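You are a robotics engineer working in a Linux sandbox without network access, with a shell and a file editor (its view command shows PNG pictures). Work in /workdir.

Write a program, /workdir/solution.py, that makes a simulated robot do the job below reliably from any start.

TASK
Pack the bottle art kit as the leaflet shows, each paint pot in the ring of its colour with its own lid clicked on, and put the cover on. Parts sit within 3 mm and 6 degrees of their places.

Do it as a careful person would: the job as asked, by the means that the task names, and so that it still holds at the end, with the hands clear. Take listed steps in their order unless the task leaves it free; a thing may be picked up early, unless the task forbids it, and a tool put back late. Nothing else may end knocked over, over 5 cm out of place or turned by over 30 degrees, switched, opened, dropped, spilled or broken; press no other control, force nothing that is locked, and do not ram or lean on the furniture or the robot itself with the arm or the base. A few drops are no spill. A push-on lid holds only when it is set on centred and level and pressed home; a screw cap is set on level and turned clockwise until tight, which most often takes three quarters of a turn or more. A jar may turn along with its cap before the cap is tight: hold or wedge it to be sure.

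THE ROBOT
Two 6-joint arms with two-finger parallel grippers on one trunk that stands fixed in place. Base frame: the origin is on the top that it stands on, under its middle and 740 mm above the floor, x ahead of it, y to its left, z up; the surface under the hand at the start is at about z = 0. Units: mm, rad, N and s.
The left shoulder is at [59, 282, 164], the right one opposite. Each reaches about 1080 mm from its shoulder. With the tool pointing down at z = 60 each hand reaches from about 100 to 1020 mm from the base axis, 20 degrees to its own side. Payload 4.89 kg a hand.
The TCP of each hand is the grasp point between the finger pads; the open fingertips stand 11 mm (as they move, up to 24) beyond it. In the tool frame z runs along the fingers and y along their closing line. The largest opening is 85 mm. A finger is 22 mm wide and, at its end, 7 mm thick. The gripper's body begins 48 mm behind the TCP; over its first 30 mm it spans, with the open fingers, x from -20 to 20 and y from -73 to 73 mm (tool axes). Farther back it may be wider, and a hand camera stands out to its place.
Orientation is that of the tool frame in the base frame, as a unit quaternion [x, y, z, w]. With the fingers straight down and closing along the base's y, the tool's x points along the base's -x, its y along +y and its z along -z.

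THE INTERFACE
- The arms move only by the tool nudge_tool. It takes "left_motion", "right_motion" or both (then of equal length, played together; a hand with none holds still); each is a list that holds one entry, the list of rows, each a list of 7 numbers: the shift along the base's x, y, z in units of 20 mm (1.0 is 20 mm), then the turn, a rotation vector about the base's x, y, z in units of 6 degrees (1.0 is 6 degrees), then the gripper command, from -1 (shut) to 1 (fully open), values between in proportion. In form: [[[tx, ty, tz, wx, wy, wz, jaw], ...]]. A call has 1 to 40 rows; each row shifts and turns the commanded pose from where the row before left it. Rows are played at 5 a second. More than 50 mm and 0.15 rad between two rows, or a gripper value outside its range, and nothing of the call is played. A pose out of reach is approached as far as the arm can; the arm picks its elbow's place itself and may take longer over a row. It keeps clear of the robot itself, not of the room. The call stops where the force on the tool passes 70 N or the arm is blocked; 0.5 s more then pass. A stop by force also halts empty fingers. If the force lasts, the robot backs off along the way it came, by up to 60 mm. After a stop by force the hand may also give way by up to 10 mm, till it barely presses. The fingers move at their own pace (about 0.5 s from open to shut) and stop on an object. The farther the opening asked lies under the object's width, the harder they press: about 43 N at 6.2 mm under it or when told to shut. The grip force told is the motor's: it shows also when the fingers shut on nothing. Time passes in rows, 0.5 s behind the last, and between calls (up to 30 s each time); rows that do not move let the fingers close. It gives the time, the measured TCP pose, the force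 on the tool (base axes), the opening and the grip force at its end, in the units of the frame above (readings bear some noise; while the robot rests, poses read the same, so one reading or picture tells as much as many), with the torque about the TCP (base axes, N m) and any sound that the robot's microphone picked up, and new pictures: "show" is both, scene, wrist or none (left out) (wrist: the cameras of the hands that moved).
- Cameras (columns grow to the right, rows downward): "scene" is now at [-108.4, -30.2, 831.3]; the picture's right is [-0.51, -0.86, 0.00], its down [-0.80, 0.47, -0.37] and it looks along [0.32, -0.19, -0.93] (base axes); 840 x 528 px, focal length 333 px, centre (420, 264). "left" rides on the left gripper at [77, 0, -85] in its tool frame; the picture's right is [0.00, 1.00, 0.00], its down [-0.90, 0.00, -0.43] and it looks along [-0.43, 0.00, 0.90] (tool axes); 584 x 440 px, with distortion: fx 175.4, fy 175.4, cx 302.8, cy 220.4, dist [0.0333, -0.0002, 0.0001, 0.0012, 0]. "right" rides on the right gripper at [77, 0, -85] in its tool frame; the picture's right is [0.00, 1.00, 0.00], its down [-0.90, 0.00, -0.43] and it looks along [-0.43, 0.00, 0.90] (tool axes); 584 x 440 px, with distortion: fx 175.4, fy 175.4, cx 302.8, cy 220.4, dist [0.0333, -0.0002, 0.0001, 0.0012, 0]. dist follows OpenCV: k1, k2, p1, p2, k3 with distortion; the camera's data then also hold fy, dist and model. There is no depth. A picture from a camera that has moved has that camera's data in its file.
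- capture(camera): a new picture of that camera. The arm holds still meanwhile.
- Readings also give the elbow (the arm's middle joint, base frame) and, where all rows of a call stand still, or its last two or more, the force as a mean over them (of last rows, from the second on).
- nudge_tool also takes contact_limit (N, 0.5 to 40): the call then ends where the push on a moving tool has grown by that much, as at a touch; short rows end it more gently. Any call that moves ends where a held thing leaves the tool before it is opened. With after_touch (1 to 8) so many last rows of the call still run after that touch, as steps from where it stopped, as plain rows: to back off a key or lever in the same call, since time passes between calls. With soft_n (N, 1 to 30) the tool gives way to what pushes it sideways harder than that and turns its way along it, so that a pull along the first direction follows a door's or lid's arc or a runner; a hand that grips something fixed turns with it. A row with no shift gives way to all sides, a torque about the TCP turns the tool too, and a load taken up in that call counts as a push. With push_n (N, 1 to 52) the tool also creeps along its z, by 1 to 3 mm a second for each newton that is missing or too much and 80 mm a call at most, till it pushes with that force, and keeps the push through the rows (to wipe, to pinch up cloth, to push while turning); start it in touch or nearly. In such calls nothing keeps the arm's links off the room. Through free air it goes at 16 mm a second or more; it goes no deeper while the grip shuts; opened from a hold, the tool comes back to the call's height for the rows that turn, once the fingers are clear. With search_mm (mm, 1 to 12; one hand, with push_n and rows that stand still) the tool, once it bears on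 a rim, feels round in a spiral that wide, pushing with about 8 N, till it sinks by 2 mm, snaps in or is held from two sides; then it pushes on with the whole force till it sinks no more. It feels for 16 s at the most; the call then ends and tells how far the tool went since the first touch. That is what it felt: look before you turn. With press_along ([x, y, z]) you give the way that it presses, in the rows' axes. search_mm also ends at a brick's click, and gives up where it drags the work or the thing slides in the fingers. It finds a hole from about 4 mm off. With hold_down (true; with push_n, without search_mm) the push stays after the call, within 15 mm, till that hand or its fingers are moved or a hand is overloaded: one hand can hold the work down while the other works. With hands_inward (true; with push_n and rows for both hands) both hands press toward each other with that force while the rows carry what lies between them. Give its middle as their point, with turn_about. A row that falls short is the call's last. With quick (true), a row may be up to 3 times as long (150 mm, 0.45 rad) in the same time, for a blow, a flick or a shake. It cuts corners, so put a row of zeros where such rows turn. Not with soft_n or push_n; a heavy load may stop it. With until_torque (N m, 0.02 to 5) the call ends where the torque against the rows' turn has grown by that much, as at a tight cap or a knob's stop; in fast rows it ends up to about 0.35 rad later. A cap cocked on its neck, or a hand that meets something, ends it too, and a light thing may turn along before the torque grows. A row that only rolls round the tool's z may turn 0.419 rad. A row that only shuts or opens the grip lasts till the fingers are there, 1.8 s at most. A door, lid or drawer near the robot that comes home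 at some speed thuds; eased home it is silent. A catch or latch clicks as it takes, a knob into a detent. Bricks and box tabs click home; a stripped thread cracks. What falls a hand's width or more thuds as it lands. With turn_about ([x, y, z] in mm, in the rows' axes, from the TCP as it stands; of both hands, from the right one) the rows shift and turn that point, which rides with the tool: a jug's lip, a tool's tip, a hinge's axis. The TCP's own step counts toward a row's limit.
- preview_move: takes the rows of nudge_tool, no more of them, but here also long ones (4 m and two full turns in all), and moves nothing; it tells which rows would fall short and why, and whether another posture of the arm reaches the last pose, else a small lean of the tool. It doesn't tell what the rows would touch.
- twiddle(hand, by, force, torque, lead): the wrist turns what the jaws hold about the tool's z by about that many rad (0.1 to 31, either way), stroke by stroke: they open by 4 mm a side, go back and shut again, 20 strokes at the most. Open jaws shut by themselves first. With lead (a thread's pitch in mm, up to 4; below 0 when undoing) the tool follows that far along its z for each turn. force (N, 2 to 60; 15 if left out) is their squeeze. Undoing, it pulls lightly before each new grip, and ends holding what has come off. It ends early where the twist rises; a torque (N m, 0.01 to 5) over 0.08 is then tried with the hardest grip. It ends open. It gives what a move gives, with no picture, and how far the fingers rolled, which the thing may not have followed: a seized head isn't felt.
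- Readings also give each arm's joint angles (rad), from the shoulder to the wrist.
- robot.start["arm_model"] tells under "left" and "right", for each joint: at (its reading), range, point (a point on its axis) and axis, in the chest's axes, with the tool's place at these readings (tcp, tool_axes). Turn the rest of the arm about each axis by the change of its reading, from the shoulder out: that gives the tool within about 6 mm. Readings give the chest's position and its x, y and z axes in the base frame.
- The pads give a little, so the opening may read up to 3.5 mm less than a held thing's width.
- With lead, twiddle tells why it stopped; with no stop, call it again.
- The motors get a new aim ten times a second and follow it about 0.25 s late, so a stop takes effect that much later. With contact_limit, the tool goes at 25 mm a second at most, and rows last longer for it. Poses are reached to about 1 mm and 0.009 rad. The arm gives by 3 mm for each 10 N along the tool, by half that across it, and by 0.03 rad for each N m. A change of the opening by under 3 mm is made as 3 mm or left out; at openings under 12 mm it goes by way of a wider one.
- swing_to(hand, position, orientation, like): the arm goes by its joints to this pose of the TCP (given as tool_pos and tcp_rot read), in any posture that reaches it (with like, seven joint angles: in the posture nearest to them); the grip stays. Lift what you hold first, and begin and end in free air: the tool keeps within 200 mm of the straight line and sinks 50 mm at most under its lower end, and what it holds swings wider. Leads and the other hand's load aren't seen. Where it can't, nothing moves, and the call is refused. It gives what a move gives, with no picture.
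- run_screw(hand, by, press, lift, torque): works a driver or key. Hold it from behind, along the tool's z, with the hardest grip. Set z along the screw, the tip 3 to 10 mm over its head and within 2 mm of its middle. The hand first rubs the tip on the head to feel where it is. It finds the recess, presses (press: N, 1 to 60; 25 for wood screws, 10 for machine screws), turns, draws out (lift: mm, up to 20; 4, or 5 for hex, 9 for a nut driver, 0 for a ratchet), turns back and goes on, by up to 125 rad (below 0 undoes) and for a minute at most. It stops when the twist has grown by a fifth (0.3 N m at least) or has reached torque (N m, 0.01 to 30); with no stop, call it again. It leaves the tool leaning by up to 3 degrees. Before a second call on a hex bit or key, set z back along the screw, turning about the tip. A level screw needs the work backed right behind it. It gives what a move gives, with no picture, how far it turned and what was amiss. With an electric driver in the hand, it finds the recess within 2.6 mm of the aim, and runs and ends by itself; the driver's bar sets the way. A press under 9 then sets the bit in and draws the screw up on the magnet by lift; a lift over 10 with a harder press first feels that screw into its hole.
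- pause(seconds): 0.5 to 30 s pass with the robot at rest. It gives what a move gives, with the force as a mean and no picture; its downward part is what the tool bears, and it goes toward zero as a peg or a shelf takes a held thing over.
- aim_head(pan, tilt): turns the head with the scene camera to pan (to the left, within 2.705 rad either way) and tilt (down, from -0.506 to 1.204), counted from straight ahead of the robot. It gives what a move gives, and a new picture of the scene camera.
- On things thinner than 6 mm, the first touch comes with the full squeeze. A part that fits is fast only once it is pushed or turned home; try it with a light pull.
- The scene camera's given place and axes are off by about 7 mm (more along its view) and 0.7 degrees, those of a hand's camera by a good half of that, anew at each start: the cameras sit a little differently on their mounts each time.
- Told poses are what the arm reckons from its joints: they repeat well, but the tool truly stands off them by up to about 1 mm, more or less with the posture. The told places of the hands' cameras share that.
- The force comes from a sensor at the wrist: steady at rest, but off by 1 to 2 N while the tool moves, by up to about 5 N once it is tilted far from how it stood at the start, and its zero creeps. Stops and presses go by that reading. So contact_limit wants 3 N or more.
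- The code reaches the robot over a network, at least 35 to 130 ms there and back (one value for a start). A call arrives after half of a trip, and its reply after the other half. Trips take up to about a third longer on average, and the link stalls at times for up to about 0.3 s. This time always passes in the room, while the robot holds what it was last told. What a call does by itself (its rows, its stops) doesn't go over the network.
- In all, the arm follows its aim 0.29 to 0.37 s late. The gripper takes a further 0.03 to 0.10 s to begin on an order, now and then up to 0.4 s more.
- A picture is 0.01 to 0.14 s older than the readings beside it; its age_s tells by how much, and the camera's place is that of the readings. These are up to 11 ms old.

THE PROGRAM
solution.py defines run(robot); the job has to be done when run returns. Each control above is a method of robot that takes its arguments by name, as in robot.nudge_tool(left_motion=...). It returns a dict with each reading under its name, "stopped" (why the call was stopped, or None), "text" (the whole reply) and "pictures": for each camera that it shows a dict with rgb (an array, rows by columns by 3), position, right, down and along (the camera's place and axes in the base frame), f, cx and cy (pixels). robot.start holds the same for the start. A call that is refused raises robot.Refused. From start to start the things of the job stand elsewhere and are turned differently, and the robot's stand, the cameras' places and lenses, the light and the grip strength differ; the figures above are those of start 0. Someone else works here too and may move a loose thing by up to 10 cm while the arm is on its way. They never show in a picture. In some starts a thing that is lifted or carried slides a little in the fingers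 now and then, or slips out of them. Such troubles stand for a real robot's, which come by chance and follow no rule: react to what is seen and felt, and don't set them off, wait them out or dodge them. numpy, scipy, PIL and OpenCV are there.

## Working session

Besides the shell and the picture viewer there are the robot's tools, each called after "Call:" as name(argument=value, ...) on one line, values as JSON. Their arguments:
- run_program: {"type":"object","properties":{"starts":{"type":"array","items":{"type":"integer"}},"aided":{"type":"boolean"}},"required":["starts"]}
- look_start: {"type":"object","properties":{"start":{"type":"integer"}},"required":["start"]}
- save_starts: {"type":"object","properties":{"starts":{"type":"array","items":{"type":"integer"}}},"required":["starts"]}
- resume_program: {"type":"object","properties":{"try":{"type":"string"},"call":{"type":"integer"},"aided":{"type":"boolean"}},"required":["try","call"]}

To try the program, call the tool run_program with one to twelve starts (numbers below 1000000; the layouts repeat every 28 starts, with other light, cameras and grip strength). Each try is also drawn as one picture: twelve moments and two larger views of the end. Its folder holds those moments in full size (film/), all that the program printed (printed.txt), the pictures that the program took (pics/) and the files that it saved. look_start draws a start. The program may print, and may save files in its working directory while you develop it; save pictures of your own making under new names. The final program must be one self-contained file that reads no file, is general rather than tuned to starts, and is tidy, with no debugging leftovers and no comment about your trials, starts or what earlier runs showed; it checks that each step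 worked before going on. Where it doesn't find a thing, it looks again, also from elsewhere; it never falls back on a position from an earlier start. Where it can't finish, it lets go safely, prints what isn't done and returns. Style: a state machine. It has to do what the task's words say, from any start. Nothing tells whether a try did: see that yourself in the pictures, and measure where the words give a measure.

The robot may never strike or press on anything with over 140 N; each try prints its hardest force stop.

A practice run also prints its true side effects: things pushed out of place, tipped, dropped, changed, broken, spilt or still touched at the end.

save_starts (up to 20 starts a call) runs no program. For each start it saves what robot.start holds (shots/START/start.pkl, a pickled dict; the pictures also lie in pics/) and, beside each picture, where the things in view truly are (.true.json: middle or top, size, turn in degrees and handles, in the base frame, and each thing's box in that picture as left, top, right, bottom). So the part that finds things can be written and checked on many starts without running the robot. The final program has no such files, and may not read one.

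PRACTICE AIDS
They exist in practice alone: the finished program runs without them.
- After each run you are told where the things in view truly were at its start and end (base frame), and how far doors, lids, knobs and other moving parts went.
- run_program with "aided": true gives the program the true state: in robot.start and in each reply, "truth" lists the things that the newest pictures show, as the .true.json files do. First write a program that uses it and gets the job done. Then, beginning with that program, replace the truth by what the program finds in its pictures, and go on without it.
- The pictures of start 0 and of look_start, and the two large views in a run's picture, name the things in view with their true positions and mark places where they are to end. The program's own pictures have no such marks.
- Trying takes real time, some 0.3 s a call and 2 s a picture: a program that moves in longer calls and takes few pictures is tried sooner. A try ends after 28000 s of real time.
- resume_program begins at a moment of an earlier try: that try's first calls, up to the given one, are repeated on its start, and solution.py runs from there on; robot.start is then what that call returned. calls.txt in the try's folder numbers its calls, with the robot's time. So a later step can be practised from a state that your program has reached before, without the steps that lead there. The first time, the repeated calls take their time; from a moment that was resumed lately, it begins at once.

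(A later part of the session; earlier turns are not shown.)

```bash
        return self.held is not None and abs(self.arm.width - self.part.kind.width) < 3.5

    def look_at_load(self):
        """Measures the held part and, in the same picture, the place that it is to go to."""
        if not self.holding():
            raise Trouble(f'the {self.part} slipped out of the fingers')
        view = self.look()
        held, has_slid = measure_held(self.world, self.part, view, self.taken)
        if held is None:
            raise Trouble(f'the {self.part} is not seen in the hand')
        self.held, self.part.pose = held, view.tool @ held
        if has_slid:
            self.taken = held
        if self.transfer.spot is None and not track_case(self.world, view):
            self.lose(self.world.case)
            raise Trouble('the case is not where it was')
        LOG('  load', REC.n, self.part.middle(), TRUE(self.part), 'off', np.array(self.world.offset(self.part)))  #DBG

    # -- states: finding things
    def park(self):
        self.look_from(SURVEY[:1], SURVEY_HEIGHT)
        self.arm.park_left()
        return self.survey

    def survey(self):
        self.count('survey', 3, 'the board and the case are not found')
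        again = self.tries['survey'] > 1
        self.views = self.look_from(SURVEY + OUTSKIRTS * again, SURVEY_HEIGHT, 0.5 * again)
        self.balance = colour_balance(self.views)
        for view in self.views:
            add_layers(view, self.balance)
        world = self.world
        world.board = find_board(self.views)
        found = candidates(world, world.case, self.views) if world.board is not None else []
        if not found:
            return self.survey
        world.case.pose = found[0][1]
        return self.check_camera

    def check_camera(self):
        """Looks at the case's rings with the wrist rolled four ways, and so learns how the camera sits."""
        world, close = self.world, []
        middle = carry(world.case.pose, (-40, 25, 0))
        joints = joints_for((shift(max(middle[0], 150), max(middle[1], -180), SEARCH_HEIGHT) @ DOWN)[None])
        for roll in (-120, -40, 40, 120):
            joints[0, 5] = roll * DEG
            if self.go(tools_for(joints)) is not None:
                close.append(self.look())
        found = calibrate(world, self.mount, close, self.views)
        if found is None:
            return self.survey
        self.mount, world.case.pose = found
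        for view in self.views:
            view.set_mount(self.mount)
        identify(world, world.parts, self.views)
        world.note_racks()
        world.surveyed = all(part.pose is not None for part in world.parts)
        return self.choose

    def search(self):
        """Looks for what is missing: around where it was, then all over the table, then from other sides."""
        world = self.world
        missing = [part for part in world.parts if part.pose is None]
        self.count('search', 4, 'not found: ' + ', '.join(map(str, missing or self.last_seen)))
        world.surveyed, yaw = False, yaw_of(self.arm.pose() @ DOWN.T)
        if self.tries['search'] == 1 and self.last_seen:
            views = []
            for place in self.last_seen.values():
                if not best_views(world, world.case, views, place)[2:]:
                    views += self.look_from(circle(65, 0, 4, place)[:, :2], SEARCH_HEIGHT + 10, yaw)
        else:
            views = self.look_from(SURVEY + OUTSKIRTS, SURVEY_HEIGHT, (0.5, 0, -0.5, 1)[self.tries['search'] - 1])
        world.surveyed = True
        if world.case in self.last_seen and not self.refind_case(views):
            return self.search
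        identify(world, missing, views)
        world.note_racks() if not self.tries['transfer'] else None
        self.last_seen = {thing: place for thing, place in self.last_seen.items() if thing.pose is None}
        if any(part.pose is None for part in missing):
            return self.search
        self.tries['search'] = 0
        return self.choose

    def refind_case(self, views):
        world = self.world
        guesses = [(world.case.pose, best_views(world, world.case, views, world.case.pose[:3, 3]))]
        for pose, shown in guesses + [found[1:] for found in candidates(world, world.case, views)[:3]]:
            before = world.case.pose
            world.set_case(pose)
            if any(track_case(world, view) for view in shown):
                return True
            world.set_case(before)
        return False

    # -- states: deciding
    def choose(self):
        """Takes up the leaflet's next step."""
        world = self.world
        if self.last_seen or any(part.pose is None for part in world.parts):
            return self.search
        part = self.part = next((part for part in world.parts if not part.packed), None)
        if part is None:
            return self.finish
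        sideways, upward, angle = world.offset(part)
        LOG('CHOOSE', str(part), REC.n, round(REC.clock), np.array([sideways, upward, angle]))  #DBG
        if sideways < 2.6 and upward < part.kind.entry - 3 and angle < 5:
            if upward < 2.2 and (part.clicked or part.kind is not LID):
                part.packed = True
                return self.choose
            if self.tries[part, 'press'] < 2:
                return self.press
        self.count(part, MOST_TRIES, f'the {part} does not go into its place')
        if not self.tries['transfer'] and self.tries['slide'] < 2 and plan_slide(world) is not None:
            return self.slide_case
        if part.kind is COVER and not self.audited:
            return self.audit
        self.transfer = plan_transfer(world, part, self.arm.pose()) or plan_clearing(world, part, self.arm.pose())
        if self.transfer is None:
            raise Stuck(f'the hand has no room to take the {part} to its place')
        self.part = self.transfer.part
        LOG('  plan', str(self.part), 'cost', self.transfer.pick.cost, 'lean', hand_lean(self.transfer.pick.tool[None]), 'open', self.transfer.pick.opening, 'spot', None if self.transfer.spot is None else self.transfer.spot[:3, 2:].T.ravel())  #DBG
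        return self.approach

    def audit(self):
        """Before the cover goes on: is everything still in its place?"""
        world = self.world
        views = self.look_from(carry(world.case.pose, [(-50, 0, 0), (50, 0, 0)])[:, :2], SEARCH_HEIGHT, yaw_of(self.arm.pose() @ DOWN.T))
        if not [view for view in views if track_case(world, view)]:
            self.lose(world.case)
            return self.search
        for part in world.parts:
            if part.packed and part.kind is not POT:
                fit = fit_seated(world, part, part.pose, views)
                LOG('  audit', str(part), fit.support, fit.length, fit.change * (1, 1, 1, 57, 57, 57))  #DBG
                part.pose, part.packed = fit.pose, False
                if fit.support < 0.45:
                    self.lose(part)
        self.audited = True
        return self.choose

    def slide_case(self):
        """With the shut fingers in its middle well, slides the case away from the robot's stand."""
        self.tries['slide'] += 1
        world, arm = self.world, self.arm
        step = plan_slide(world)
        arm.opening = 0.0
        tips = [world.case.pose @ shift(*WELLS['black'], -8) @ spin @ DOWN @ shift(0, 0, -fingertip(0)) for spin in POT.spins]
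        tips = np.array(sorted(tips, key=lambda tool: angle_of(tool @ inverse(arm.pose()))))
        tips = tips[(world.space().arm_room(tips, 0) > 0) & (world.space().arm_room(shift(step) @ tips, 0) > 0)]
        number = self.go(raised(tool, LOOK_HEIGHT) for tool in tips[:4])
        if number is None:
            return self.choose
        in_case = inverse(world.case.pose) @ tips[number]
        if not track_case(world, self.look()):
            self.lose(world.case)
            return self.search
        tool = world.case.pose @ in_case
        if not arm.feel([(raised(tool, 14), 5), (tool, 2)], TOUCH):
            arm.feel([(shift(step + 2.5 * unit(step)) @ tool, 2.5)], 15)
            world.set_case(shift((arm.pose() - tool)[:3, 3] * (1, 1, 0) - 2.5 * unit(step)) @ world.case.pose)
            arm.feel([(shift(-1.5 * unit(step)) @ arm.pose(), 1)], 15)
        arm.withdraw(LOOK_HEIGHT)
        if not track_case(world, self.look()):
            self.lose(world.case)
        return self.choose

    # -- states: a transfer
    def approach(self):
        """Goes above the part and makes sure that it and its neighbours are still where they were."""
        world, part, pick = self.world, self.part, self.transfer.pick
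        self.arm.opening = max(pick.opening, part.kind.width + 18)
        if self.go([raised(pick.tool, LOOK_HEIGHT, pick.along)]) is None:
            self.look_from([(330, -100)], SURVEY_HEIGHT)
            return self.choose
        view = self.look()
        for other in world.parts:
            if other is not part and not other.packed and gap(other.pose, part.pose) < 130 and best_views(world, other, [view], other.middle()):
                borne_out, fit = refit(world, other, view)
                if not borne_out and fit.share > 0.9 and fit.support < 0.35:
                    self.lose(other)
        borne_out, fit = refit(world, part, view)
        LOG('  look', REC.n, borne_out, fit.support, fit.length, (fit.pose - part.pose)[:3, 3], carry(fit.pose, part.kind.middle), TRUE(part))  #DBG
        if not borne_out:
            self.lose(part)
        if self.last_seen:
            return self.search
        part.pose = fit.pose
        tool = part.pose @ pick.grasp
        free = np.isfinite(rate_columns(world.space(part), tool[None], pick.along, (0, 4.5, 18, 35), pick.opening)[0])
        return self.grasp if free and gap(tool, pick.tool) < 5 else self.choose

    def grasp(self):
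        arm, part, pick = self.arm, self.part, self.transfer.pick
        tool = part.pose @ pick.grasp
        if arm.opening != pick.opening:
            arm.set_opening(pick.opening)
        if arm.feel([(raised(tool, 40, pick.along), 5), (raised(tool, 6, pick.along), 5), (tool, 2)], TOUCH + 1) and gap(arm.pose(), tool) > 2:
            arm.withdraw(40, pick.along)
            self.lose(part)
            raise Trouble(f'the fingers met something above the {part}')
        arm.heard_click = part.clicked = False
        arm.set_opening(max(part.kind.width - 14, 0))
        self.tries['transfer'] += 1
        self.tries[part, 'press'] = self.tries['aside'] = self.tries['carry'] = self.tries['insert'] = 0
        self.taken = self.held = shift((inverse(arm.pose()) @ tool)[:3, 3] * (1, 0, 1)) @ inverse(pick.grasp)
        LOG('  grip', REC.n, arm.width, (inverse(arm.pose()) @ tool)[:3, 3], arm.force)  #DBG
        if not self.holding():
            raise Trouble(f'the fingers did not close on the {part}')
        upward = np.isfinite(rate_columns(self.world.space(part), tool[None], Z, (0, 18, 35, LOOK_HEIGHT), part.kind.width)[0])
        arm.withdraw(LOOK_HEIGHT, Z if upward else pick.along)
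        return self.carry

    def carry(self):
        """Brings the part above its goal; goes on when a look shows that it is there."""
        if not self.holding():
            raise Trouble(f'the {self.part} slipped out of the fingers')
        self.tries['carry'] += 1
        transfer = self.transfer
        up, near = transfer.surface()[:3, 2], self.arm.pose() if self.tries['carry'] > 1 else None
        tools = [raised(tool, ABOVE_PLACE, up) for _, tool, _ in transfer.places(self.held, near)[:6]]
        if self.tries['carry'] > 5 or self.go(tools) is None:
            raise Trouble(f'no way is free for the {self.part}')
        self.look_at_load()
        ways = transfer.places(self.held, self.arm.pose())
        if ways and angle_of(ways[0][1] @ inverse(self.arm.pose())) < 4 * DEG and gap(raised(ways[0][1], ABOVE_PLACE, up), self.arm.pose()) < 6:
            return self.insert if transfer.spot is None else self.set_down
        return self.carry

    def aim(self):
        """The tool's pose with the part at its goal, the height above that at which to let go, and the way up."""
        ways = self.transfer.places(self.held, self.arm.pose())
        if not ways or angle_of(ways[0][1] @ inverse(self.arm.pose())) > 12 * DEG:
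            return None
        return ways[0][1], ways[0][2], self.transfer.surface()[:3, 2]

    def insert(self):
        """Lets the part down into its seat; where it meets the rim, lifts it and tries a little beside."""
        arm, part, entry = self.arm, self.part, self.transfer.entry
        tool, drop, up = self.aim()
        arm.feel([(raised(tool, ABOVE_PLACE - 6, up), 5)] * (self.tries['insert'] == 0) + [(raised(tool, entry + 4, up), 5)], TOUCH + 1)
        self.look_at_load()
        aim = self.aim()
        if aim:
            tool, drop, up = aim
            beside = [(0, 0), (0, 0), (0.8, 0), (-0.8, 0), (0, 0.8), (0, -0.8), (1.6, 0), (-1.6, 0)][self.tries['insert']]
            tool = tool @ shift(*beside, 0)
            end = drop if drop else -1.2
            arm.feel([(raised(tool, entry + 3.5, up), 0.8), (raised(tool, max(entry - 3, end + 1), up), 1.2), (raised(tool, end, up), 1.6)], TOUCH)
            self.look_at_load()
            LOG('  INSERT', str(part), self.tries['insert'], 'drop', drop, 'force', arm.force, np.array(self.world.offset(part)))  #DBG
            sideways, upward, _ = self.world.offset(part)
            if upward < (entry + drop) / 2 and sideways < 4:
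                return self.release
        self.tries['insert'] += 1
        if self.tries['insert'] >= 8:
            raise Trouble(f'the {part} keeps meeting the rim of its seat')
        if self.aim():
            return self.insert
        arm.withdraw(25)
        return self.carry

    def set_down(self):
        tool, _, up = self.aim()
        self.arm.feel([(raised(tool, 5, up), 5), (raised(tool, -2.5, up), 1.2)], TOUCH)
        if gap(self.arm.pose(), tool) > 4 or not self.holding():
            raise Trouble(f'the {self.part} did not come down on the board')
        return self.release

    def release(self):
        arm, part, transfer = self.arm, self.part, self.transfer
        pose, up = arm.pose() @ self.held, transfer.surface()[:3, 2]
        arm.set_opening(part.kind.width + 5)
        self.held = None
        if arm.width < part.kind.width + 2:
            arm.set_opening(part.kind.width + 7)
        goal = transfer.goal()
        part.pose = goal if part.kind.round else min((goal @ spin for spin in part.kind.spins), key=lambda p: angle_of(p @ inverse(pose)))
        if part.kind is LID and transfer.spot is None:
            arm.withdraw(14, up)
            return self.press
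        arm.withdraw(LOOK_HEIGHT, up)
        return self.check

    def press(self):
        """Presses a lid on till it clicks, or another part down that stands proud, with the shut fingers."""
        arm, part, world = self.arm, self.part, self.world
        self.tries[part, 'press'] += 1
        up = world.case.pose[:3, 2]
        top = part.middle() + up * ((carry(part.pose, part.kind.skin) - part.middle()) @ up).max()
        level = shift(top) @ turn(rotvec_of(world.case.pose))
        tools = np.array([level @ spin @ DOWN @ shift(0, 0, -fingertip(0)) for spin in POT.spins])
        cost = rate_columns(world.space(part), tools, up, (0, 8, 30, LOOK_HEIGHT), 0) + angle_of(tools @ inverse(arm.pose())) / DEG / 10
        tool = tools[cost.argmin()]
        arm.set_opening(0.0)
        if gap(arm.pose(), tool) > 15 or angle_of(tool @ inverse(arm.pose())) > 20 * DEG:
            arm.withdraw(25, up)
            if not np.isfinite(cost.min()) or self.go([raised(tool, 30, up)]) is None:
                raise Trouble(f'the hand has no room to press the {part}')
        arm.feel([(raised(tool, 4, up), 3), (raised(tool, -2, up), 1.2)], TOUCH)
        for force in (18, 32, 50) if part.kind is LID else (8,):
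            if not (arm.heard_click and part.kind is LID):
                arm.stay(6, push_n=force)
                LOG('  push', force, arm.force, (arm.pose() - tool)[:3, 3])  #DBG
        part.clicked |= arm.heard_click
        arm.heard_click = False
        arm.feel([(raised(arm.pose(), 12, up), 2)], 40)
        arm.opening = part.kind.width + 18
        arm.withdraw(LOOK_HEIGHT - 20, up)
        return self.check

    def check(self):
        """Looks whether the part is where it was put."""
        world, part = self.world, self.part
        view = self.look()
        if world.offset(part)[0] > 8:
            borne_out, fit = refit(world, part, view)
        else:
            in_case = inverse(world.case.pose) @ part.pose
            if not track_case(world, view) and part.kind is not COVER:
                self.lose(world.case)
            fit = fit_seated(world, part, world.case.pose @ in_case, [view])
            borne_out = fit.support > 0.5
        part.pose = fit.pose
        LOG('  check', REC.n, borne_out, fit.support, fit.length, fit.change * (1, 1, 1, 57, 57, 57), np.array(world.offset(part)), TRUE(part), TRUE(world.case))  #DBG
        if not borne_out:
            self.lose(part)
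        elif part.kind is POT and world.offset(part)[0] < 2:
            world.part(LID, part.colour).place[:2, 3] = carry(inverse(world.case.pose) @ part.pose, (0, 0, 28))[:2]
        return self.choose

    # -- states: trouble and the end
    def recover(self):
        """Frees the hand: a part that is still held is carried on or set aside, one that fell is looked for."""
        arm = self.arm
        if self.held is not None and not self.holding():
            self.part.pose = arm.pose() @ self.held
            self.lose(self.part)
            self.held = None
            arm.set_opening(max(arm.width, self.part.kind.width) + 5)
        load = None if self.held is None else carry(self.held, self.part.kind.skin)
        if self.world.space(self.part).hand_room(arm.pose()[None], arm.width, load)[0] < 20:
            arm.withdraw(40)
        if self.held is None:
            return self.choose if self.world.case.pose is not None and self.tries['survey'] else self.survey
        self.tries['aside'] += 1
        self.tries['carry'] = self.tries['insert'] = 0
        if self.tries['aside'] == 1 and not self.last_seen:
            return self.carry
        self.part.pose = arm.pose() @ self.held
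        for spot in handy_spots(self.world, self.part) if self.tries['aside'] < 5 else ():
            self.transfer = Transfer(self.world, self.part, spot)
            if self.transfer.places(self.held):
                return self.carry if self.tries['aside'] < 4 else self.let_go
        return self.let_go

    def let_go(self):
        """Lowers a part for which there is no better way till it touches something, and opens."""
        arm = self.arm
        arm.feel([(raised(arm.pose(), -arm.pose()[2, 3]), 3)], TOUCH)
        self.part.pose = arm.pose() @ self.held
        self.lose(self.part)
        self.held = None
        arm.set_opening(arm.width + 8)
        arm.withdraw(LOOK_HEIGHT)
        return self.choose

    def finish(self):
        """Lets go of what may be held and takes the hand clear."""
        if self.holding():
            self.let_go()
        self.held = None
        self.arm.opening = max(self.arm.opening, 40)
        tool = self.arm.pose()
        self.go(shift(x, y, max(tool[2, 3], 220)) @ shift(-tool[:3, 3]) @ tool for x, y in (tool[:2, 3], (330, -150), (330, 50)))


def run(robot):
    job = Job(robot)
    state = job.park
    while state is not None:
        try:
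            try:
                state = state()
            except (Trouble, robot.Refused) as trouble:
                print(f'Setback: {trouble}.')
                LOG('SETBACK', REC.n, str(trouble))  #DBG
                job.count('setback', MOST_SETBACKS, 'too many setbacks')
                state = job.recover if state != job.finish else None
        except Stuck as stuck:
            print(f'Cannot go on: {stuck}.')
            LOG('STUCK', REC.n, str(stuck))  #DBG
            state = job.finish if state != job.finish else None
    left = [str(part) for part in job.world.parts if not part.packed]
    print('Not done: ' + ', '.join(left) + '.' if left else 'The kit is packed and covered.')
E
python3 - <<'E'
s=open('/workdir/src/p4_arm.py').read()
s=s.replace('''class Arm:''','''class Stuck(Exception):
    """The job cannot be finished."""


class Arm:''')
open('/workdir/src/p4_arm.py','w').write(s)
s=open('/workdir/src/p6_find.py').read()
s=s.replace("        raise Trouble('the case is not seen clearly enough to check the camera by it')","        return None")
s=s.replace('''from views of the case with the hand turned."""''','''from views of the case with the hand turned.

    None if too few of the views show the case clearly.
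    """''')
open('/workdir/src/p6_find.py','w').write(s)
s=open('/workdir/dev_rec.py').read()
s=s.replace("s.clock=r.get('clock',s.clock)","s.clock=r.get('clock',s.clock)\n            for t in r.get('truth') or []: s.truth[t['name']]=(t,s.n)")
s=s.replace("s.n=0; s.clock=0","s.n=0; s.clock=0; s.truth={}")
s=s.replace("with open('rec.pkl','ab') as o: _pk.dump((name,kw,r),o)","""q=dict(r)
            if q.get('pictures'): q['pictures']={k:dict(v) for k,v in q['pictures'].items()}
            with open('rec.pkl','ab') as o: _pk.dump((name,kw,q),o)""")
s+='''def TRUE(p):
    k=p.kind.name
    n={'pot':f'{p.colour} kit pot','lid':f'{p.colour} kit pot lid','dauber':'sponge dauber','bottle':'practice bottle','brush':f'{p.colour} kit brush','cover':'clear kit cover','case':'kit case'}[k]
    if n not in REC.truth: return ''
    t,i=REC.truth[n]
    return f"T{[int(c) for c in t['centre']]} y{t['yaw']:.0f} t{t['tilt']}"+(f'@{i}' if i<REC.n else '')
'''
open('/workdir/dev_rec.py','w').write(s)
open('/workdir/devlib.py','a').write("\nclass REC: n=0; clock=0\ndef TRUE(p): return ''\n")
E
cat > t_plan.py <<'E'
from devlib import *
from truth import *
import time,sys
def world_of(s):
    T=truth_of(s); w=World(); w.surveyed=True
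    b=T['purple kit brush']['centre']
    w.board=shift(b[0]+238,b[1]+265,0)
    for p in [w.case]+w.parts:
        t=T.get(true_name(p))
        if t is None:
            if p.kind is BRUSH: t=dict(T['purple kit brush']); t['centre']=[b[0]-50,b[1],24]
            else: continue
        p.pose=true_pose(p,t)
    w.note_racks()
    return w
if __name__=='__main__':
  for s in (range(int(sys.argv[1]),28,2) if len(sys.argv)<3 else eval(sys.argv[2])):
    t0=time.time(); w=world_of(s); tool=shift(350,-100,150)@DOWN; out=[]
    d=plan_slide(w)
    if d is not None: out.append(f'SLIDE {d}'); w.case.pose=shift(d)@w.case.pose
    for p in w.parts:
      for _ in range(4*(p.pose is not None)):
        T=plan_transfer(w,p,tool) or plan_clearing(w,p,tool)
        if T is None: out.append(f'{p}: FAIL'); break
        k=T.pick; q=T.part; held=inverse(k.grasp); pl=T.places(held)
        r1=plan_route(w.space(),tool,raised(k.tool,LOOK_HEIGHT,k.along),k.opening)
        r2=plan_route(w.space(q),raised(k.tool,LOOK_HEIGHT,k.along),raised(pl[0][1],ABOVE_PLACE,T.surface()[:3,2]),q.kind.width,carry(held,q.kind.skin))
        if r1 is None or r2 is None or k.cost+pl[0][0]>8 or T.spot is not None: out.append(f"{q.colour[:3]}{q.kind.name[0]} l{hand_lean(k.tool[None])[0]:.0f}/{hand_lean(pl[0][1][None])[0]:.0f} o{k.opening-q.kind.width} c{k.cost:.0f}/{pl[0][0]:.0f}"+(' R1' if r1 is None else '')+(' R2' if r2 is None else '')+('' if T.spot is None else f' {q.middle().round()}->{carry(T.spot,q.kind.middle).round()}'))
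        tool=raised(pl[0][1],55); q.pose=T.goal()
        if T.spot is None: break
      p.pose=w.case.pose@p.place; p.packed=True
    print(s,f'{time.time()-t0:.0f}s',' | '.join(out),flush=True)
E
bash par.sh t_plan.py | sort -n | cut -c1-400
```

```text
0 13s 
1 15s SLIDE [20.  0.  0.]
2 15s clec l0/0 o18 c0/3 [ 373. -406.   45.]->[ 395. -408.   45.] | purb l15/15 o10 c9/2
3 12s 
4 14s 
5 11s yell l17/12 o18 c9/2
6 18s clec l0/0 o18 c0/4 [ 370. -369.   45.]->[ 397. -376.   45.]
7 13s 
8 12s 
9 14s 
10 13s 
11 14s redp l0/0 o18 c8/2 [148.  70.  14.]->[305.  32.  23.] | redp l60/34 o18 c12/5
12 12s 
13 16s redl l19/12 o18 c5/1 R2
14 12s 
15 12s 
16 12s 
17 13s 
18 14s whip l0/0 o18 c8/2 [137. -10.  14.]->[305.  -8.  23.] | whip l60/30 o18 c12/4
19 18s blue lid: FAIL | whip l60/30 o18 c11/4 | redp l33/60 o10 c18/6 [135. 136.  14.]->[295.  72.  24.]
20 12s redp l0/0 o18 c8/2 [137.  83.  14.]->[296.  73.  23.] | redp l60/30 o18 c11/4
21 11s 
22 17s whip l0/0 o18 c8/3 [135.  91.  14.]->[296.  43.  23.] | whip l60/29 o18 c11/4
23 21s 
24 13s 
25 15s 
26 12s 
27 12s yelp l15/15 o18 c5/3
```

```bash
cd /workdir && ls && wc -l src/*.py && cat src/p1_geom.py src/p2_kit.py
```

```text
a.txt
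b.txt
b_survey.py
body.py
build.py
cal
dev_rec.py
devlib.py
fix5.pkl
met1.py
met2.py
mont.py
mounts.pkl
ortho.py
par.sh
pics
rec.py
runs
shots
show.py
solution.py
src
start0
t10.py
t11.py
t12.py
t13.py
t14.py
t2.py
t3.py
t4.py
t5.py
t6.py
t7.py
t8.py
t9.py
t_kin.py
t_plan.py
tab.py
truth.py
vis0.py
xlib.py
  295 src/p1_geom.py
  159 src/p2_kit.py
  262 src/p3_plan.py
   89 src/p4_arm.py
  293 src/p5_fit.py
  339 src/p6_find.py
  465 src/p7_job.py
 1902 total
import itertools
from collections import Counter

import cv2
import numpy as np
from scipy.ndimage import gaussian_filter1d
from scipy.optimize import least_squares
from scipy.spatial.transform import Rotation

# ---------------------------------------------------------------------------
# Poses: 4 x 4 matrices, lengths in mm
# ---------------------------------------------------------------------------
X, Y, Z = np.eye(3)
DEG = np.pi / 180


def unit(v):
    return v / np.maximum(np.linalg.norm(v, axis=-1, keepdims=True), 1e-9)


def shift(*v):
    pose = np.eye(4)
    pose[:3, 3] = np.ravel(v)
    return pose


def turn(rotvec):
    pose = np.eye(4)
    pose[:3, :3] = cv2.Rodrigues(np.array(rotvec, float))[0]
    return pose


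def rotvec_of(pose):
    return Rotation.from_matrix(pose[..., :3, :3]).as_rotvec()


def angle_of(pose):
    return np.linalg.norm(rotvec_of(pose), axis=-1)


def inverse(pose):
    return np.linalg.inv(pose)


def carry(pose, points):
    """Points given in the frame `pose` (or in several), in the outer frame."""
    points = np.asarray(points, float)
    if pose.ndim == 2:
        return points @ pose[:3, :3].T + pose[:3, 3]
    return points @ pose[:, :3, :3].transpose(0, 2, 1) + pose[:, None, :3, 3]


def swing(a, b):
    """The smallest turn that takes direction a to direction b."""
    axis = np.cross(a, b)
    if np.linalg.norm(axis) < 1e-9:
        axis = np.cross(a, X if abs(a[0]) < 0.9 else Y) * 1e-6
    return turn(unit(axis) * angle_between(a, b))


def angle_between(a, b):
    return np.arctan2(np.linalg.norm(np.cross(a, b)), np.dot(a, b))


def tilt_of(pose):
    return angle_between(pose[:3, 2], Z)


def yaw_of(pose):
    return np.arctan2(pose[1, 0], pose[0, 0])


def gap(a, b):
    return np.linalg.norm(a[:3, 3] - b[:3, 3])


def circle(radius, z=0.0, count=40, centre=(0, 0)):
    angle = np.arange(count) * 2 * np.pi / count
    return np.column_stack([centre[0] + radius * np.cos(angle),
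                            centre[1] + radius * np.sin(angle), np.full(count, z)])


DOWN = turn(np.pi * Y)      # tool pointing down, its camera toward the robot


class Solid:
    """A box, or with round=True a cylinder along its z: what has to be kept clear of."""

    def __init__(self, pose, half, round=False):
        self.pose, self.half, self.round = pose, np.array(half, float), round

    def at(self, pose):
        return Solid(pose @ self.pose, self.half, self.round)

    def distance(self, points):
        q = np.abs((points - self.pose[:3, 3]) @ self.pose[:3, :3])
        if self.round:
            q = np.stack([np.hypot(q[..., 0], q[..., 1]), q[..., 2]], -1) - self.half[1:]
        else:
            q = q - self.half
        return np.linalg.norm(np.maximum(q, 0), axis=-1) + np.minimum(q.max(-1), 0)

    def corners(self):
        if self.round:
            local = np.vstack([circle(self.half[0], z, 16) for z in (-self.half[2], self.half[2])])
        else:
            local = np.array(list(itertools.product((-1, 1), repeat=3))) * self.half
        return carry(self.pose, local)

    def skin(self, spacing=25.0):
        """Points spread over the surface."""
        steps = [np.linspace(-h, h, int(2 * h / spacing) + 2) for h in self.half]
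        if self.round:
            local = np.vstack([circle(self.half[0], z, 12) for z in steps[2]])
        else:
            local = np.array(list(itertools.product(*steps)))
            local = local[np.isclose(np.abs(local), self.half).sum(1) >= 2]
        return carry(self.pose, local)


def box(low, high):
    low, high = np.array(low, float), np.array(high, float)
    return Solid(shift((low + high) / 2), (high - low) / 2)


def rod(a, b, radius):
    a, b = np.array(a, float), np.array(b, float)
    return Solid(shift((a + b) / 2) @ swing(Z, b - a), (radius, radius, np.linalg.norm(b - a) / 2), True)


# ---------------------------------------------------------------------------
# The robot: kinematics and shape of the right arm (the left is its mirror image)
# ---------------------------------------------------------------------------
SHOULDER = np.array([60.0, -420.0, 164.0])
UPPER_ARM, FOREARM, WRIST_LINK, HAND_LENGTH = 425.0, 392.0, 100.0, 242.0
UPPER_OFFSET, FOREARM_OFFSET, WRIST_OFFSET = 138.0, 7.0, 134.0
JOINT_LOW = np.array([-2.9, -1.6, 0.25, -1.1, 0.3, -2.98])
JOINT_HIGH = np.array([2.9, 1.9, 2.8, 4.7, 2.84, 2.98])
PARKED = np.array([90, 0, 20, 20, 90, 0]) * DEG
MIRROR = np.diag([1.0, -1.0, 1.0, 1.0])
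CAMERA_AT = np.array([77.0, 0.0, -85.0])
FULL_OPENING = 85.0


def arm_frames(q):
    """For rows of joint angles: elbow, first and last wrist point, side axis, wrist link and tool axis."""
    q1, q2, q3, q4, q5 = (q[:, i, None] for i in range(5))
    ahead, side = np.cos(q1) * X + np.sin(q1) * Y, np.cos(q1) * Y - np.sin(q1) * X
    elbow = SHOULDER + UPPER_ARM * (np.sin(q2) * ahead + np.cos(q2) * Z)
    first = elbow + FOREARM_OFFSET * side + FOREARM * (np.sin(q2 + q3) * ahead + np.cos(q2 + q3) * Z)
    pitch = q2 + q3 - q4
    link = np.cos(pitch) * ahead - np.sin(pitch) * Z
    last = first + (WRIST_OFFSET - FOREARM_OFFSET) * side + WRIST_LINK * link
    axis = np.cos(q5) * side - np.sin(q5) * (np.sin(pitch) * ahead + np.cos(pitch) * Z)
    return elbow, first, last, side, link, axis


def tools_for(q):
    """Forward kinematics."""
    _, _, last, _, link, axis = arm_frames(q)
    x = -np.cos(q[:, 5:]) * link - np.sin(q[:, 5:]) * np.cross(axis, link)
    tools = np.tile(np.eye(4), (len(q), 1, 1))
    tools[:, :3] = np.stack([x, np.cross(axis, x), axis, last + HAND_LENGTH * axis], -1)
    return tools


def joints_for(tools):
    """Inverse kinematics in the elbow-up posture; NaN where a pose is out of reach."""
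    x, axis = tools[:, :3, 0], tools[:, :3, 2]
    last = tools[:, :3, 3] - HAND_LENGTH * axis - SHOULDER
    with np.errstate(invalid='ignore'):
        q1 = np.arctan2(last[:, 1], last[:, 0]) - np.arcsin(WRIST_OFFSET / np.hypot(last[:, 0], last[:, 1]))
        ahead = np.outer(np.cos(q1), X) + np.outer(np.sin(q1), Y)
        q5 = np.arccos((axis * np.cross(Z, ahead)).sum(1))
        pitch = np.arctan2(-(axis * ahead).sum(1), -axis[:, 2])
        link = np.cos(pitch)[:, None] * ahead - np.outer(np.sin(pitch), Z)
        first = last - WRIST_LINK * link
        out, up = (first * ahead).sum(1), first[:, 2]
        q3 = np.arccos((out ** 2 + up ** 2 - UPPER_ARM ** 2 - FOREARM ** 2) / (2 * UPPER_ARM * FOREARM))
    q2 = np.arctan2(out, up) - np.arctan2(FOREARM * np.sin(q3), UPPER_ARM + FOREARM * np.cos(q3))
    q6 = np.arctan2((np.cross(x, link) * axis).sum(1), -(link * x).sum(1))
    return np.column_stack([q1, q2, q3, q2 + q3 - pitch, q5, q6])


def arm_links(q):
    """The links as (start, end, radius), from the shoulder to the flange."""
    elbow, first, last, side, link, axis = arm_frames(q)
    base = np.broadcast_to(SHOULDER, elbow.shape)
    second = last - WRIST_LINK * link
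    return [(base, base + 150 * side, 62.0),
            (base + UPPER_OFFSET * side, elbow + UPPER_OFFSET * side, 54.0),
            (elbow, elbow + 150 * side, 62.0),
            (elbow + FOREARM_OFFSET * side, first, 43.0),
            (first - 15 * side, second, 44.0),
            (second - 15 * link, last, 44.0),
            (last - 15 * axis, last + 100 * axis, 44.0)]


def link_balls(links):
    centres = [a[:, None] + np.linspace(0, 1, n)[:, None] * (b - a)[:, None]
               for a, b, _ in links for n in [int(np.nanmax(np.linalg.norm(b - a, axis=1), initial=0) / 35) + 2]]
    radii = [np.full(c.shape[1], link[2]) for c, link in zip(centres, links)]
    return np.concatenate(centres, 1), np.concatenate(radii)


def distance_to_link(points, link):
    a, b, radius = link
    along, offset = (b - a)[:, None], points - a[:, None]
    share = np.clip((offset * along).sum(-1) / (along ** 2).sum(-1), 0, 1)
    return np.linalg.norm(offset - share[..., None] * along, axis=-1) - radius


def fingertip(opening):
    """How far the fingertips stand beyond the TCP."""
    return float(np.interp(opening, [0, 15, 30, 46, 60, 85], [23.8, 24.2, 23.3, 21.4, 18.9, 11.0]))


def hand_balls(opening):
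    """The gripper and its camera as balls (x, y, z, radius) in the tool frame."""
    tip, half = fingertip(opening), opening / 2
    finger = [(x, half + y, tip - back, 0) for x in (-11, -4, 4, 11)
              for y, back in ((0, 0), (7.5, 0), (0, 9), (7.5, 9), (0, 19), (8.5, 19), (14, 30), (23, 41))]
    finger += [(x, half + 25, tip - back, 8) for x in (-7, 7) for back in (51, 68)]
    finger += [(0, 56, -80, 15), (10, 28, -58, 12), (-10, 28, -58, 12)]
    body = [(0, 0, -68, 22), (0, 0, -100, 39), (0, 0, -125, 40), (-34, 0, -119, 23), (85, 0, -97, 23), (55, 0, -118, 18)]
    return np.array(finger + [(x, -y, z, r) for x, y, z, r in finger] + body, float)


RIGHT_BASE = rod((60, -420, 0), (60, -420, 225), 68)
ROBOT_BODY = [rod((0, 0, 0), (0, 0, 42), 50), rod((0, 0, 0), (0, 0, 100), 30), box((-130, -28, 78), (73, 28, 102)),
              rod((-15, 0, 100), (-83, 0, 390), 27), rod((-83, 0, 390), (-100, 0, 900), 30),
              rod((60, 420, 0), (60, 420, 235), 76)]
ROBOT_BODY += [rod(a[0] * (1, -1, 1), b[0] * (1, -1, 1), r) for a, b, r in arm_links(PARKED[None])]


class Space:
    """Tells how much room the arm, the hand and its load have."""
    ARM_MARGIN = 12.0

    def __init__(self, fixed, loose):
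        self.fixed, self.loose = fixed, loose

    def arm_room(self, tools, opening, load=None):
        """Spare room toward the robot itself and the room's fixtures; negative where a pose won't do."""
        q = joints_for(tools)
        room = np.full(len(q), -1e3)
        valid = ((q > JOINT_LOW) & (q < JOINT_HIGH)).all(1)
        if valid.any():
            links = arm_links(q[valid])
            wrist, wrist_radii = link_balls(links[4:])
            hand, hand_radii = self.hand_points(tools[valid], opening)
            arm, arm_radii = link_balls(links[1:])
            points, radii = np.concatenate([arm, hand], 1), np.concatenate([arm_radii, hand_radii - 6])
            rooms = [(solid.distance(points) - radii).min(1) for solid in self.fixed]
            rooms += [(distance_to_link(hand, link) - hand_radii).min(1) for link in links[:4]]
            rooms += [(distance_to_link(wrist, link) - wrist_radii).min(1) for link in links[:2]]
            rooms += [(RIGHT_BASE.distance(hand) - hand_radii).min(1), (arm[..., 2] - arm_radii).min(1) - 15]
            if load is not None:
                held = carry(tools[valid], load)
                rooms += [solid.distance(held).min(1) + 8 for solid in self.fixed + [RIGHT_BASE]]
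                rooms += [distance_to_link(held, link).min(1) + 6 for link in links[:4]]
            room[valid] = np.min(rooms, 0) - self.ARM_MARGIN
        return room

    def hand_room(self, tools, opening, load=None):
        """Distance from the hand and its load to the nearest loose thing or surface."""
        points, radii = self.hand_points(tools, opening)
        if load is not None:
            points, radii = np.concatenate([points, carry(tools, load)], 1), np.append(radii, np.zeros(len(load)))
        middle = (points.max((0, 1)) + points.min((0, 1))) / 2
        reach = np.linalg.norm(points - middle, axis=-1).max() + 60
        rooms = [(solid.distance(points) - radii).min(1) for solid in self.loose if solid.distance(middle) < reach]
        return np.min(rooms + [np.full(len(tools), 60.0)], 0)

    @staticmethod
    def hand_points(tools, opening):
        balls = hand_balls(opening)
        return carry(tools, balls[:, :3]), balls[:, 3]


def blend(a, b, extra_turns=0, step=15.0, turn_step=0.06):
    """Poses from a to b: straight, turning about the vertical, with the lean carried along in the hand's frame."""
    def split(tool):
        x, y, z, w = Rotation.from_matrix((tool @ DOWN.T)[:3, :3]).as_quat()
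        yaw = 2 * np.arctan2(z, w)
        return yaw, rotvec_of(turn(-yaw * Z) @ tool @ DOWN.T)
    (yaw_a, lean_a), (yaw_b, lean_b) = split(a), split(b)
    roll = (yaw_b - yaw_a + np.pi) % (2 * np.pi) - np.pi + 2 * np.pi * extra_turns
    count = int(max(gap(a, b) / step, np.hypot(roll, np.linalg.norm(lean_b - lean_a)) / turn_step)) + 1
    share = np.linspace(0, 1, count + 1)[:, None]
    tools = np.tile(np.eye(4), (count + 1, 1, 1))
    turned = Rotation.from_rotvec((yaw_a + share * roll) * Z) * Rotation.from_rotvec(lean_a + share * (lean_b - lean_a))
    tools[:, :3, :3] = turned.as_matrix() @ DOWN[:3, :3]
    tools[:, :3, 3] = a[:3, 3] + share * (b[:3, 3] - a[:3, 3])
    return tools


# ---------------------------------------------------------------------------
# The kit. Round parts have their axis along their z, the others lie along their x.
# ---------------------------------------------------------------------------
BOARD_TOP = 9.0
RACK_HEIGHT = 10.0          # of a brush in its rack above the board
FOAM_TOP = 21.0             # above the case's foot; the case's frame lies in the foam's top
WELL_DEPTH, POCKET_DEPTH, BRUSH_REST = 12.0, 7.0, 10.7
WELLS = {'green': (-1, 51), 'yellow': (-48, 51), 'blue': (-95, 51),
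         'black': (-1, 5), 'white': (-48, 5), 'red': (-95, 5)}
DAUBER_HOLE, POCKET = (42, 28), (90, 21)
BRUSH_LINES = {'purple': -60, 'orange': -34}
LID_SEAT = 22.8             # of a lid's rim above the foot of its pot


class Kind:
    """Shape of a part and how to take hold of it.

    pinch: points that may lie between the pads; beyond: how far the fingertips reach past them;
    leans: angles between the fingers and the part's z, the best first; spins: turns about z that
    leave the part's place the same; entry: how far above its place it meets that place's rim;
    drop: how far it may slide into its place by itself.
    """

    def __init__(self, name, solids, width=0.0, pinch=(), beyond=0.0, leans=(), spins=24, entry=WELL_DEPTH, drop=0.0):
        self.name, self.solids, self.width, self.entry, self.drop = name, solids, width, entry, drop
        self.round = spins > 2
        self.spins = [turn(k * 2 * np.pi / spins * Z) for k in range(spins)]
        self.skin = np.vstack([solid.skin() for solid in solids])
        self.middle = (self.skin.max(0) + self.skin.min(0)) / 2
        self.grasps, self.grasp_costs = [], []
        for point, lean, sign, less in itertools.product(pinch, leans, (1, -1), (0, 2.5)):
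            if sign > 0 or lean % 180:
                for spin in self.spins if self.round else (np.eye(4), turn(np.pi * Z)):
                    self.grasps.append(shift(point) @ spin @ turn(sign * lean * DEG * Y) @ DOWN
                                       @ shift(0, 0, beyond - less - fingertip(width)))
                    self.grasp_costs.append(min(abs(lean - leans[0]), 45) / 6 + 1.6 * less + (point != pinch[0]))
        self.grasps, self.grasp_costs = np.array(self.grasps), np.array(self.grasp_costs)


def drum(radius, low, high):
    return rod((0, 0, low), (0, 0, high), radius)


ANY_LEAN = (0, 15, 30, 45, 60, 75, 90, 120)
POT = Kind('pot', [drum(14, 0, 22), drum(12, 22, 30)], 28, [(0, 0, 16)], 4.5, ANY_LEAN, drop=6)
LID = Kind('lid', [drum(15.5, 0, 11)], 31, [(0, 0, 6)], 3.8, (0, 12, 60, 90), entry=7.2, drop=1)
DAUBER = Kind('dauber', [drum(13, 0, 18), drum(7, 18, 40)], 14, [(0, 0, 30)], 7, ANY_LEAN, drop=2)
BRUSH = Kind('brush', [drum(5, -79.5, 79.5)], 10, [(0, 0, -5), (0, 0, -20), (0, 0, 10)], 6, (90, 75, 105, 60, 120), entry=7, drop=3.5)
BOTTLE = Kind('bottle', [box((-46, -23, 0), (23, 23, 19)), rod((23, 0, 9.5), (46, 0, 9.5), 9)],
              45, [(-4, 0, 9.5)], 4, (0, 15), spins=1, entry=POCKET_DEPTH, drop=4.5)
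COVER = Kind('cover', [box((-124.5, -79.5, 0), (124.5, 79.5, 54)), box((-30, -8, 54), (30, 8, 72))],
             16, [(0, 0, 64)], 6, (0, 12), spins=2, drop=1)
CASE = Kind('case', [box((-126, -81, -FOAM_TOP), (126, 81, -WELL_DEPTH)), box((-120, -75, -WELL_DEPTH), (120, 75, 0))]
            + [box((x - 4, -74, 0), (x + 4, -20, 13)) for x in (-40, 40)], spins=1)


class Part:
    """A thing of the kit, where it was last seen, and its place in the case."""

    def __init__(self, kind, colour, place=None):
        self.kind, self.colour, self.place = kind, colour, place
        self.pose = None
        self.packed = self.clicked = False

    def __str__(self):
        return f'{self.colour} {self.kind.name}'

    def solids(self):
        return [] if self.pose is None else [solid.at(self.pose) for solid in self.kind.solids]

    def middle(self):
        return carry(self.pose, self.kind.middle)


def leaflet_order():
    """The parts in the order in which the leaflet packs them."""
    parts = []
    for row in (('green', 'yellow', 'blue'), ('black', 'white', 'red')):
        parts += [Part(POT, colour, shift(*WELLS[colour], -WELL_DEPTH)) for colour in row]
        parts += [Part(LID, colour, shift(*WELLS[colour], LID_SEAT - WELL_DEPTH)) for colour in row]
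    parts.append(Part(DAUBER, 'sponge', shift(*DAUBER_HOLE, -WELL_DEPTH)))
    parts.append(Part(BOTTLE, 'white', shift(*POCKET, -POCKET_DEPTH) @ turn(90 * DEG * Z)))
    parts += [Part(BRUSH, colour, shift(5, y, BRUSH_REST) @ turn(90 * DEG * Y)) for colour, y in BRUSH_LINES.items()]
    parts.append(Part(COVER, 'clear', shift(0, 0, -WELL_DEPTH)))
    return parts


# The work place, in the frame of the board: its origin lies under the middle of the board's far edge.
BOARD = box((-345, -435, -20), (0, 435, BOARD_TOP))
TABLE = box((-1500, -1500, -100), (1500, 1500, 0))
WORK_AREA = box((-640, -540, -10), (130, 540, 150))
LEAFLET = box((0, -226, 0), (40, 226, 310)).at(shift(1, 0, 0) @ turn(33 * DEG * Y))
CLOTHS = [box((-345, 480, 0), (0, 700, 45)), box((-345, -700, 0), (0, -480, 45))]
SURROUNDINGS = [LEAFLET, box((225, -1500, 0), (400, 1500, 1500)), box((125, -1500, 430), (400, 1500, 900)),
                box((-1000, 715, 0), (400, 900, 1500))]


class World:
    """What is known of the things on the table."""

    def __init__(self):
        self.board = None
        self.case = Part(CASE, 'kit')
        self.parts = leaflet_order()
        self.racks = []
        self.surveyed = False
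        self.offers = []  #DBG

    def part(self, kind, colour):
        return next(part for part in self.parts if part.kind is kind and part.colour == colour)

    def things(self):
        return [thing for thing in [self.case] + self.parts if thing.pose is not None]

    def set_case(self, pose):
        """What is packed goes along with the case."""
        for part in self.parts:
            if part.packed:
                part.pose = pose @ inverse(self.case.pose) @ part.pose
        self.case.pose = pose

    def ground(self, points, with_case=True):
        """Height of the table, the board or the case's foam under each point."""
        on_board = (np.abs(carry(inverse(self.board @ BOARD.pose), points)[:, :2]) < BOARD.half[:2]).all(1)
        height = np.where(on_board, BOARD_TOP, 0.0)
        if with_case and self.case.pose is not None:
            local = carry(inverse(self.case.pose), points)
            height = np.where((np.abs(local[:, :2]) < (120, 75)).all(1), points[:, 2] - local[:, 2], height)
        return height

    def note_racks(self):
        """A brush that lies above the board lies in a rack."""
        for brush in self.things():
            if brush.kind is BRUSH and brush.pose[2, 3] > BOARD_TOP + RACK_HEIGHT:
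                frame = shift(*brush.pose[:2, 3], BOARD_TOP) @ swing(X, unit(brush.pose[:3, 2] * (1, 1, 0)))
                self.racks += [box((x - 5, -12, 0), (x + 5, 12, 20)).at(frame) for x in (-45, 35)]

    def space(self, *without):
        if self.board is None:
            fixed = [solid.at(shift(485, 0, 0)) for solid in SURROUNDINGS[1:3]]
        else:
            fixed = [solid.at(self.board) for solid in SURROUNDINGS]
        if not self.surveyed:
            return Space(ROBOT_BODY + fixed, [TABLE.at(shift(0, 0, 85))])
        loose = [TABLE] + [solid.at(self.board) for solid in [BOARD] + CLOTHS] + self.racks
        loose += [solid for thing in self.things() if thing not in without for solid in thing.solids()]
        return Space(ROBOT_BODY + fixed, loose)

    def offset(self, part):
        """How far the part is from its place: sideways and upward in mm, and in degrees."""
        place = self.case.pose @ part.place
        away = (part.middle() - carry(place, part.kind.middle)) @ self.case.pose[:3, :3]
        if part.kind.round:
            angle = angle_between(part.pose[:3, 2], place[:3, 2])
        else:
            angle = min(angle_of(inverse(place @ spin) @ part.pose) for spin in part.kind.spins)
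        return np.hypot(*away[:2]), away[2], angle / DEG
```

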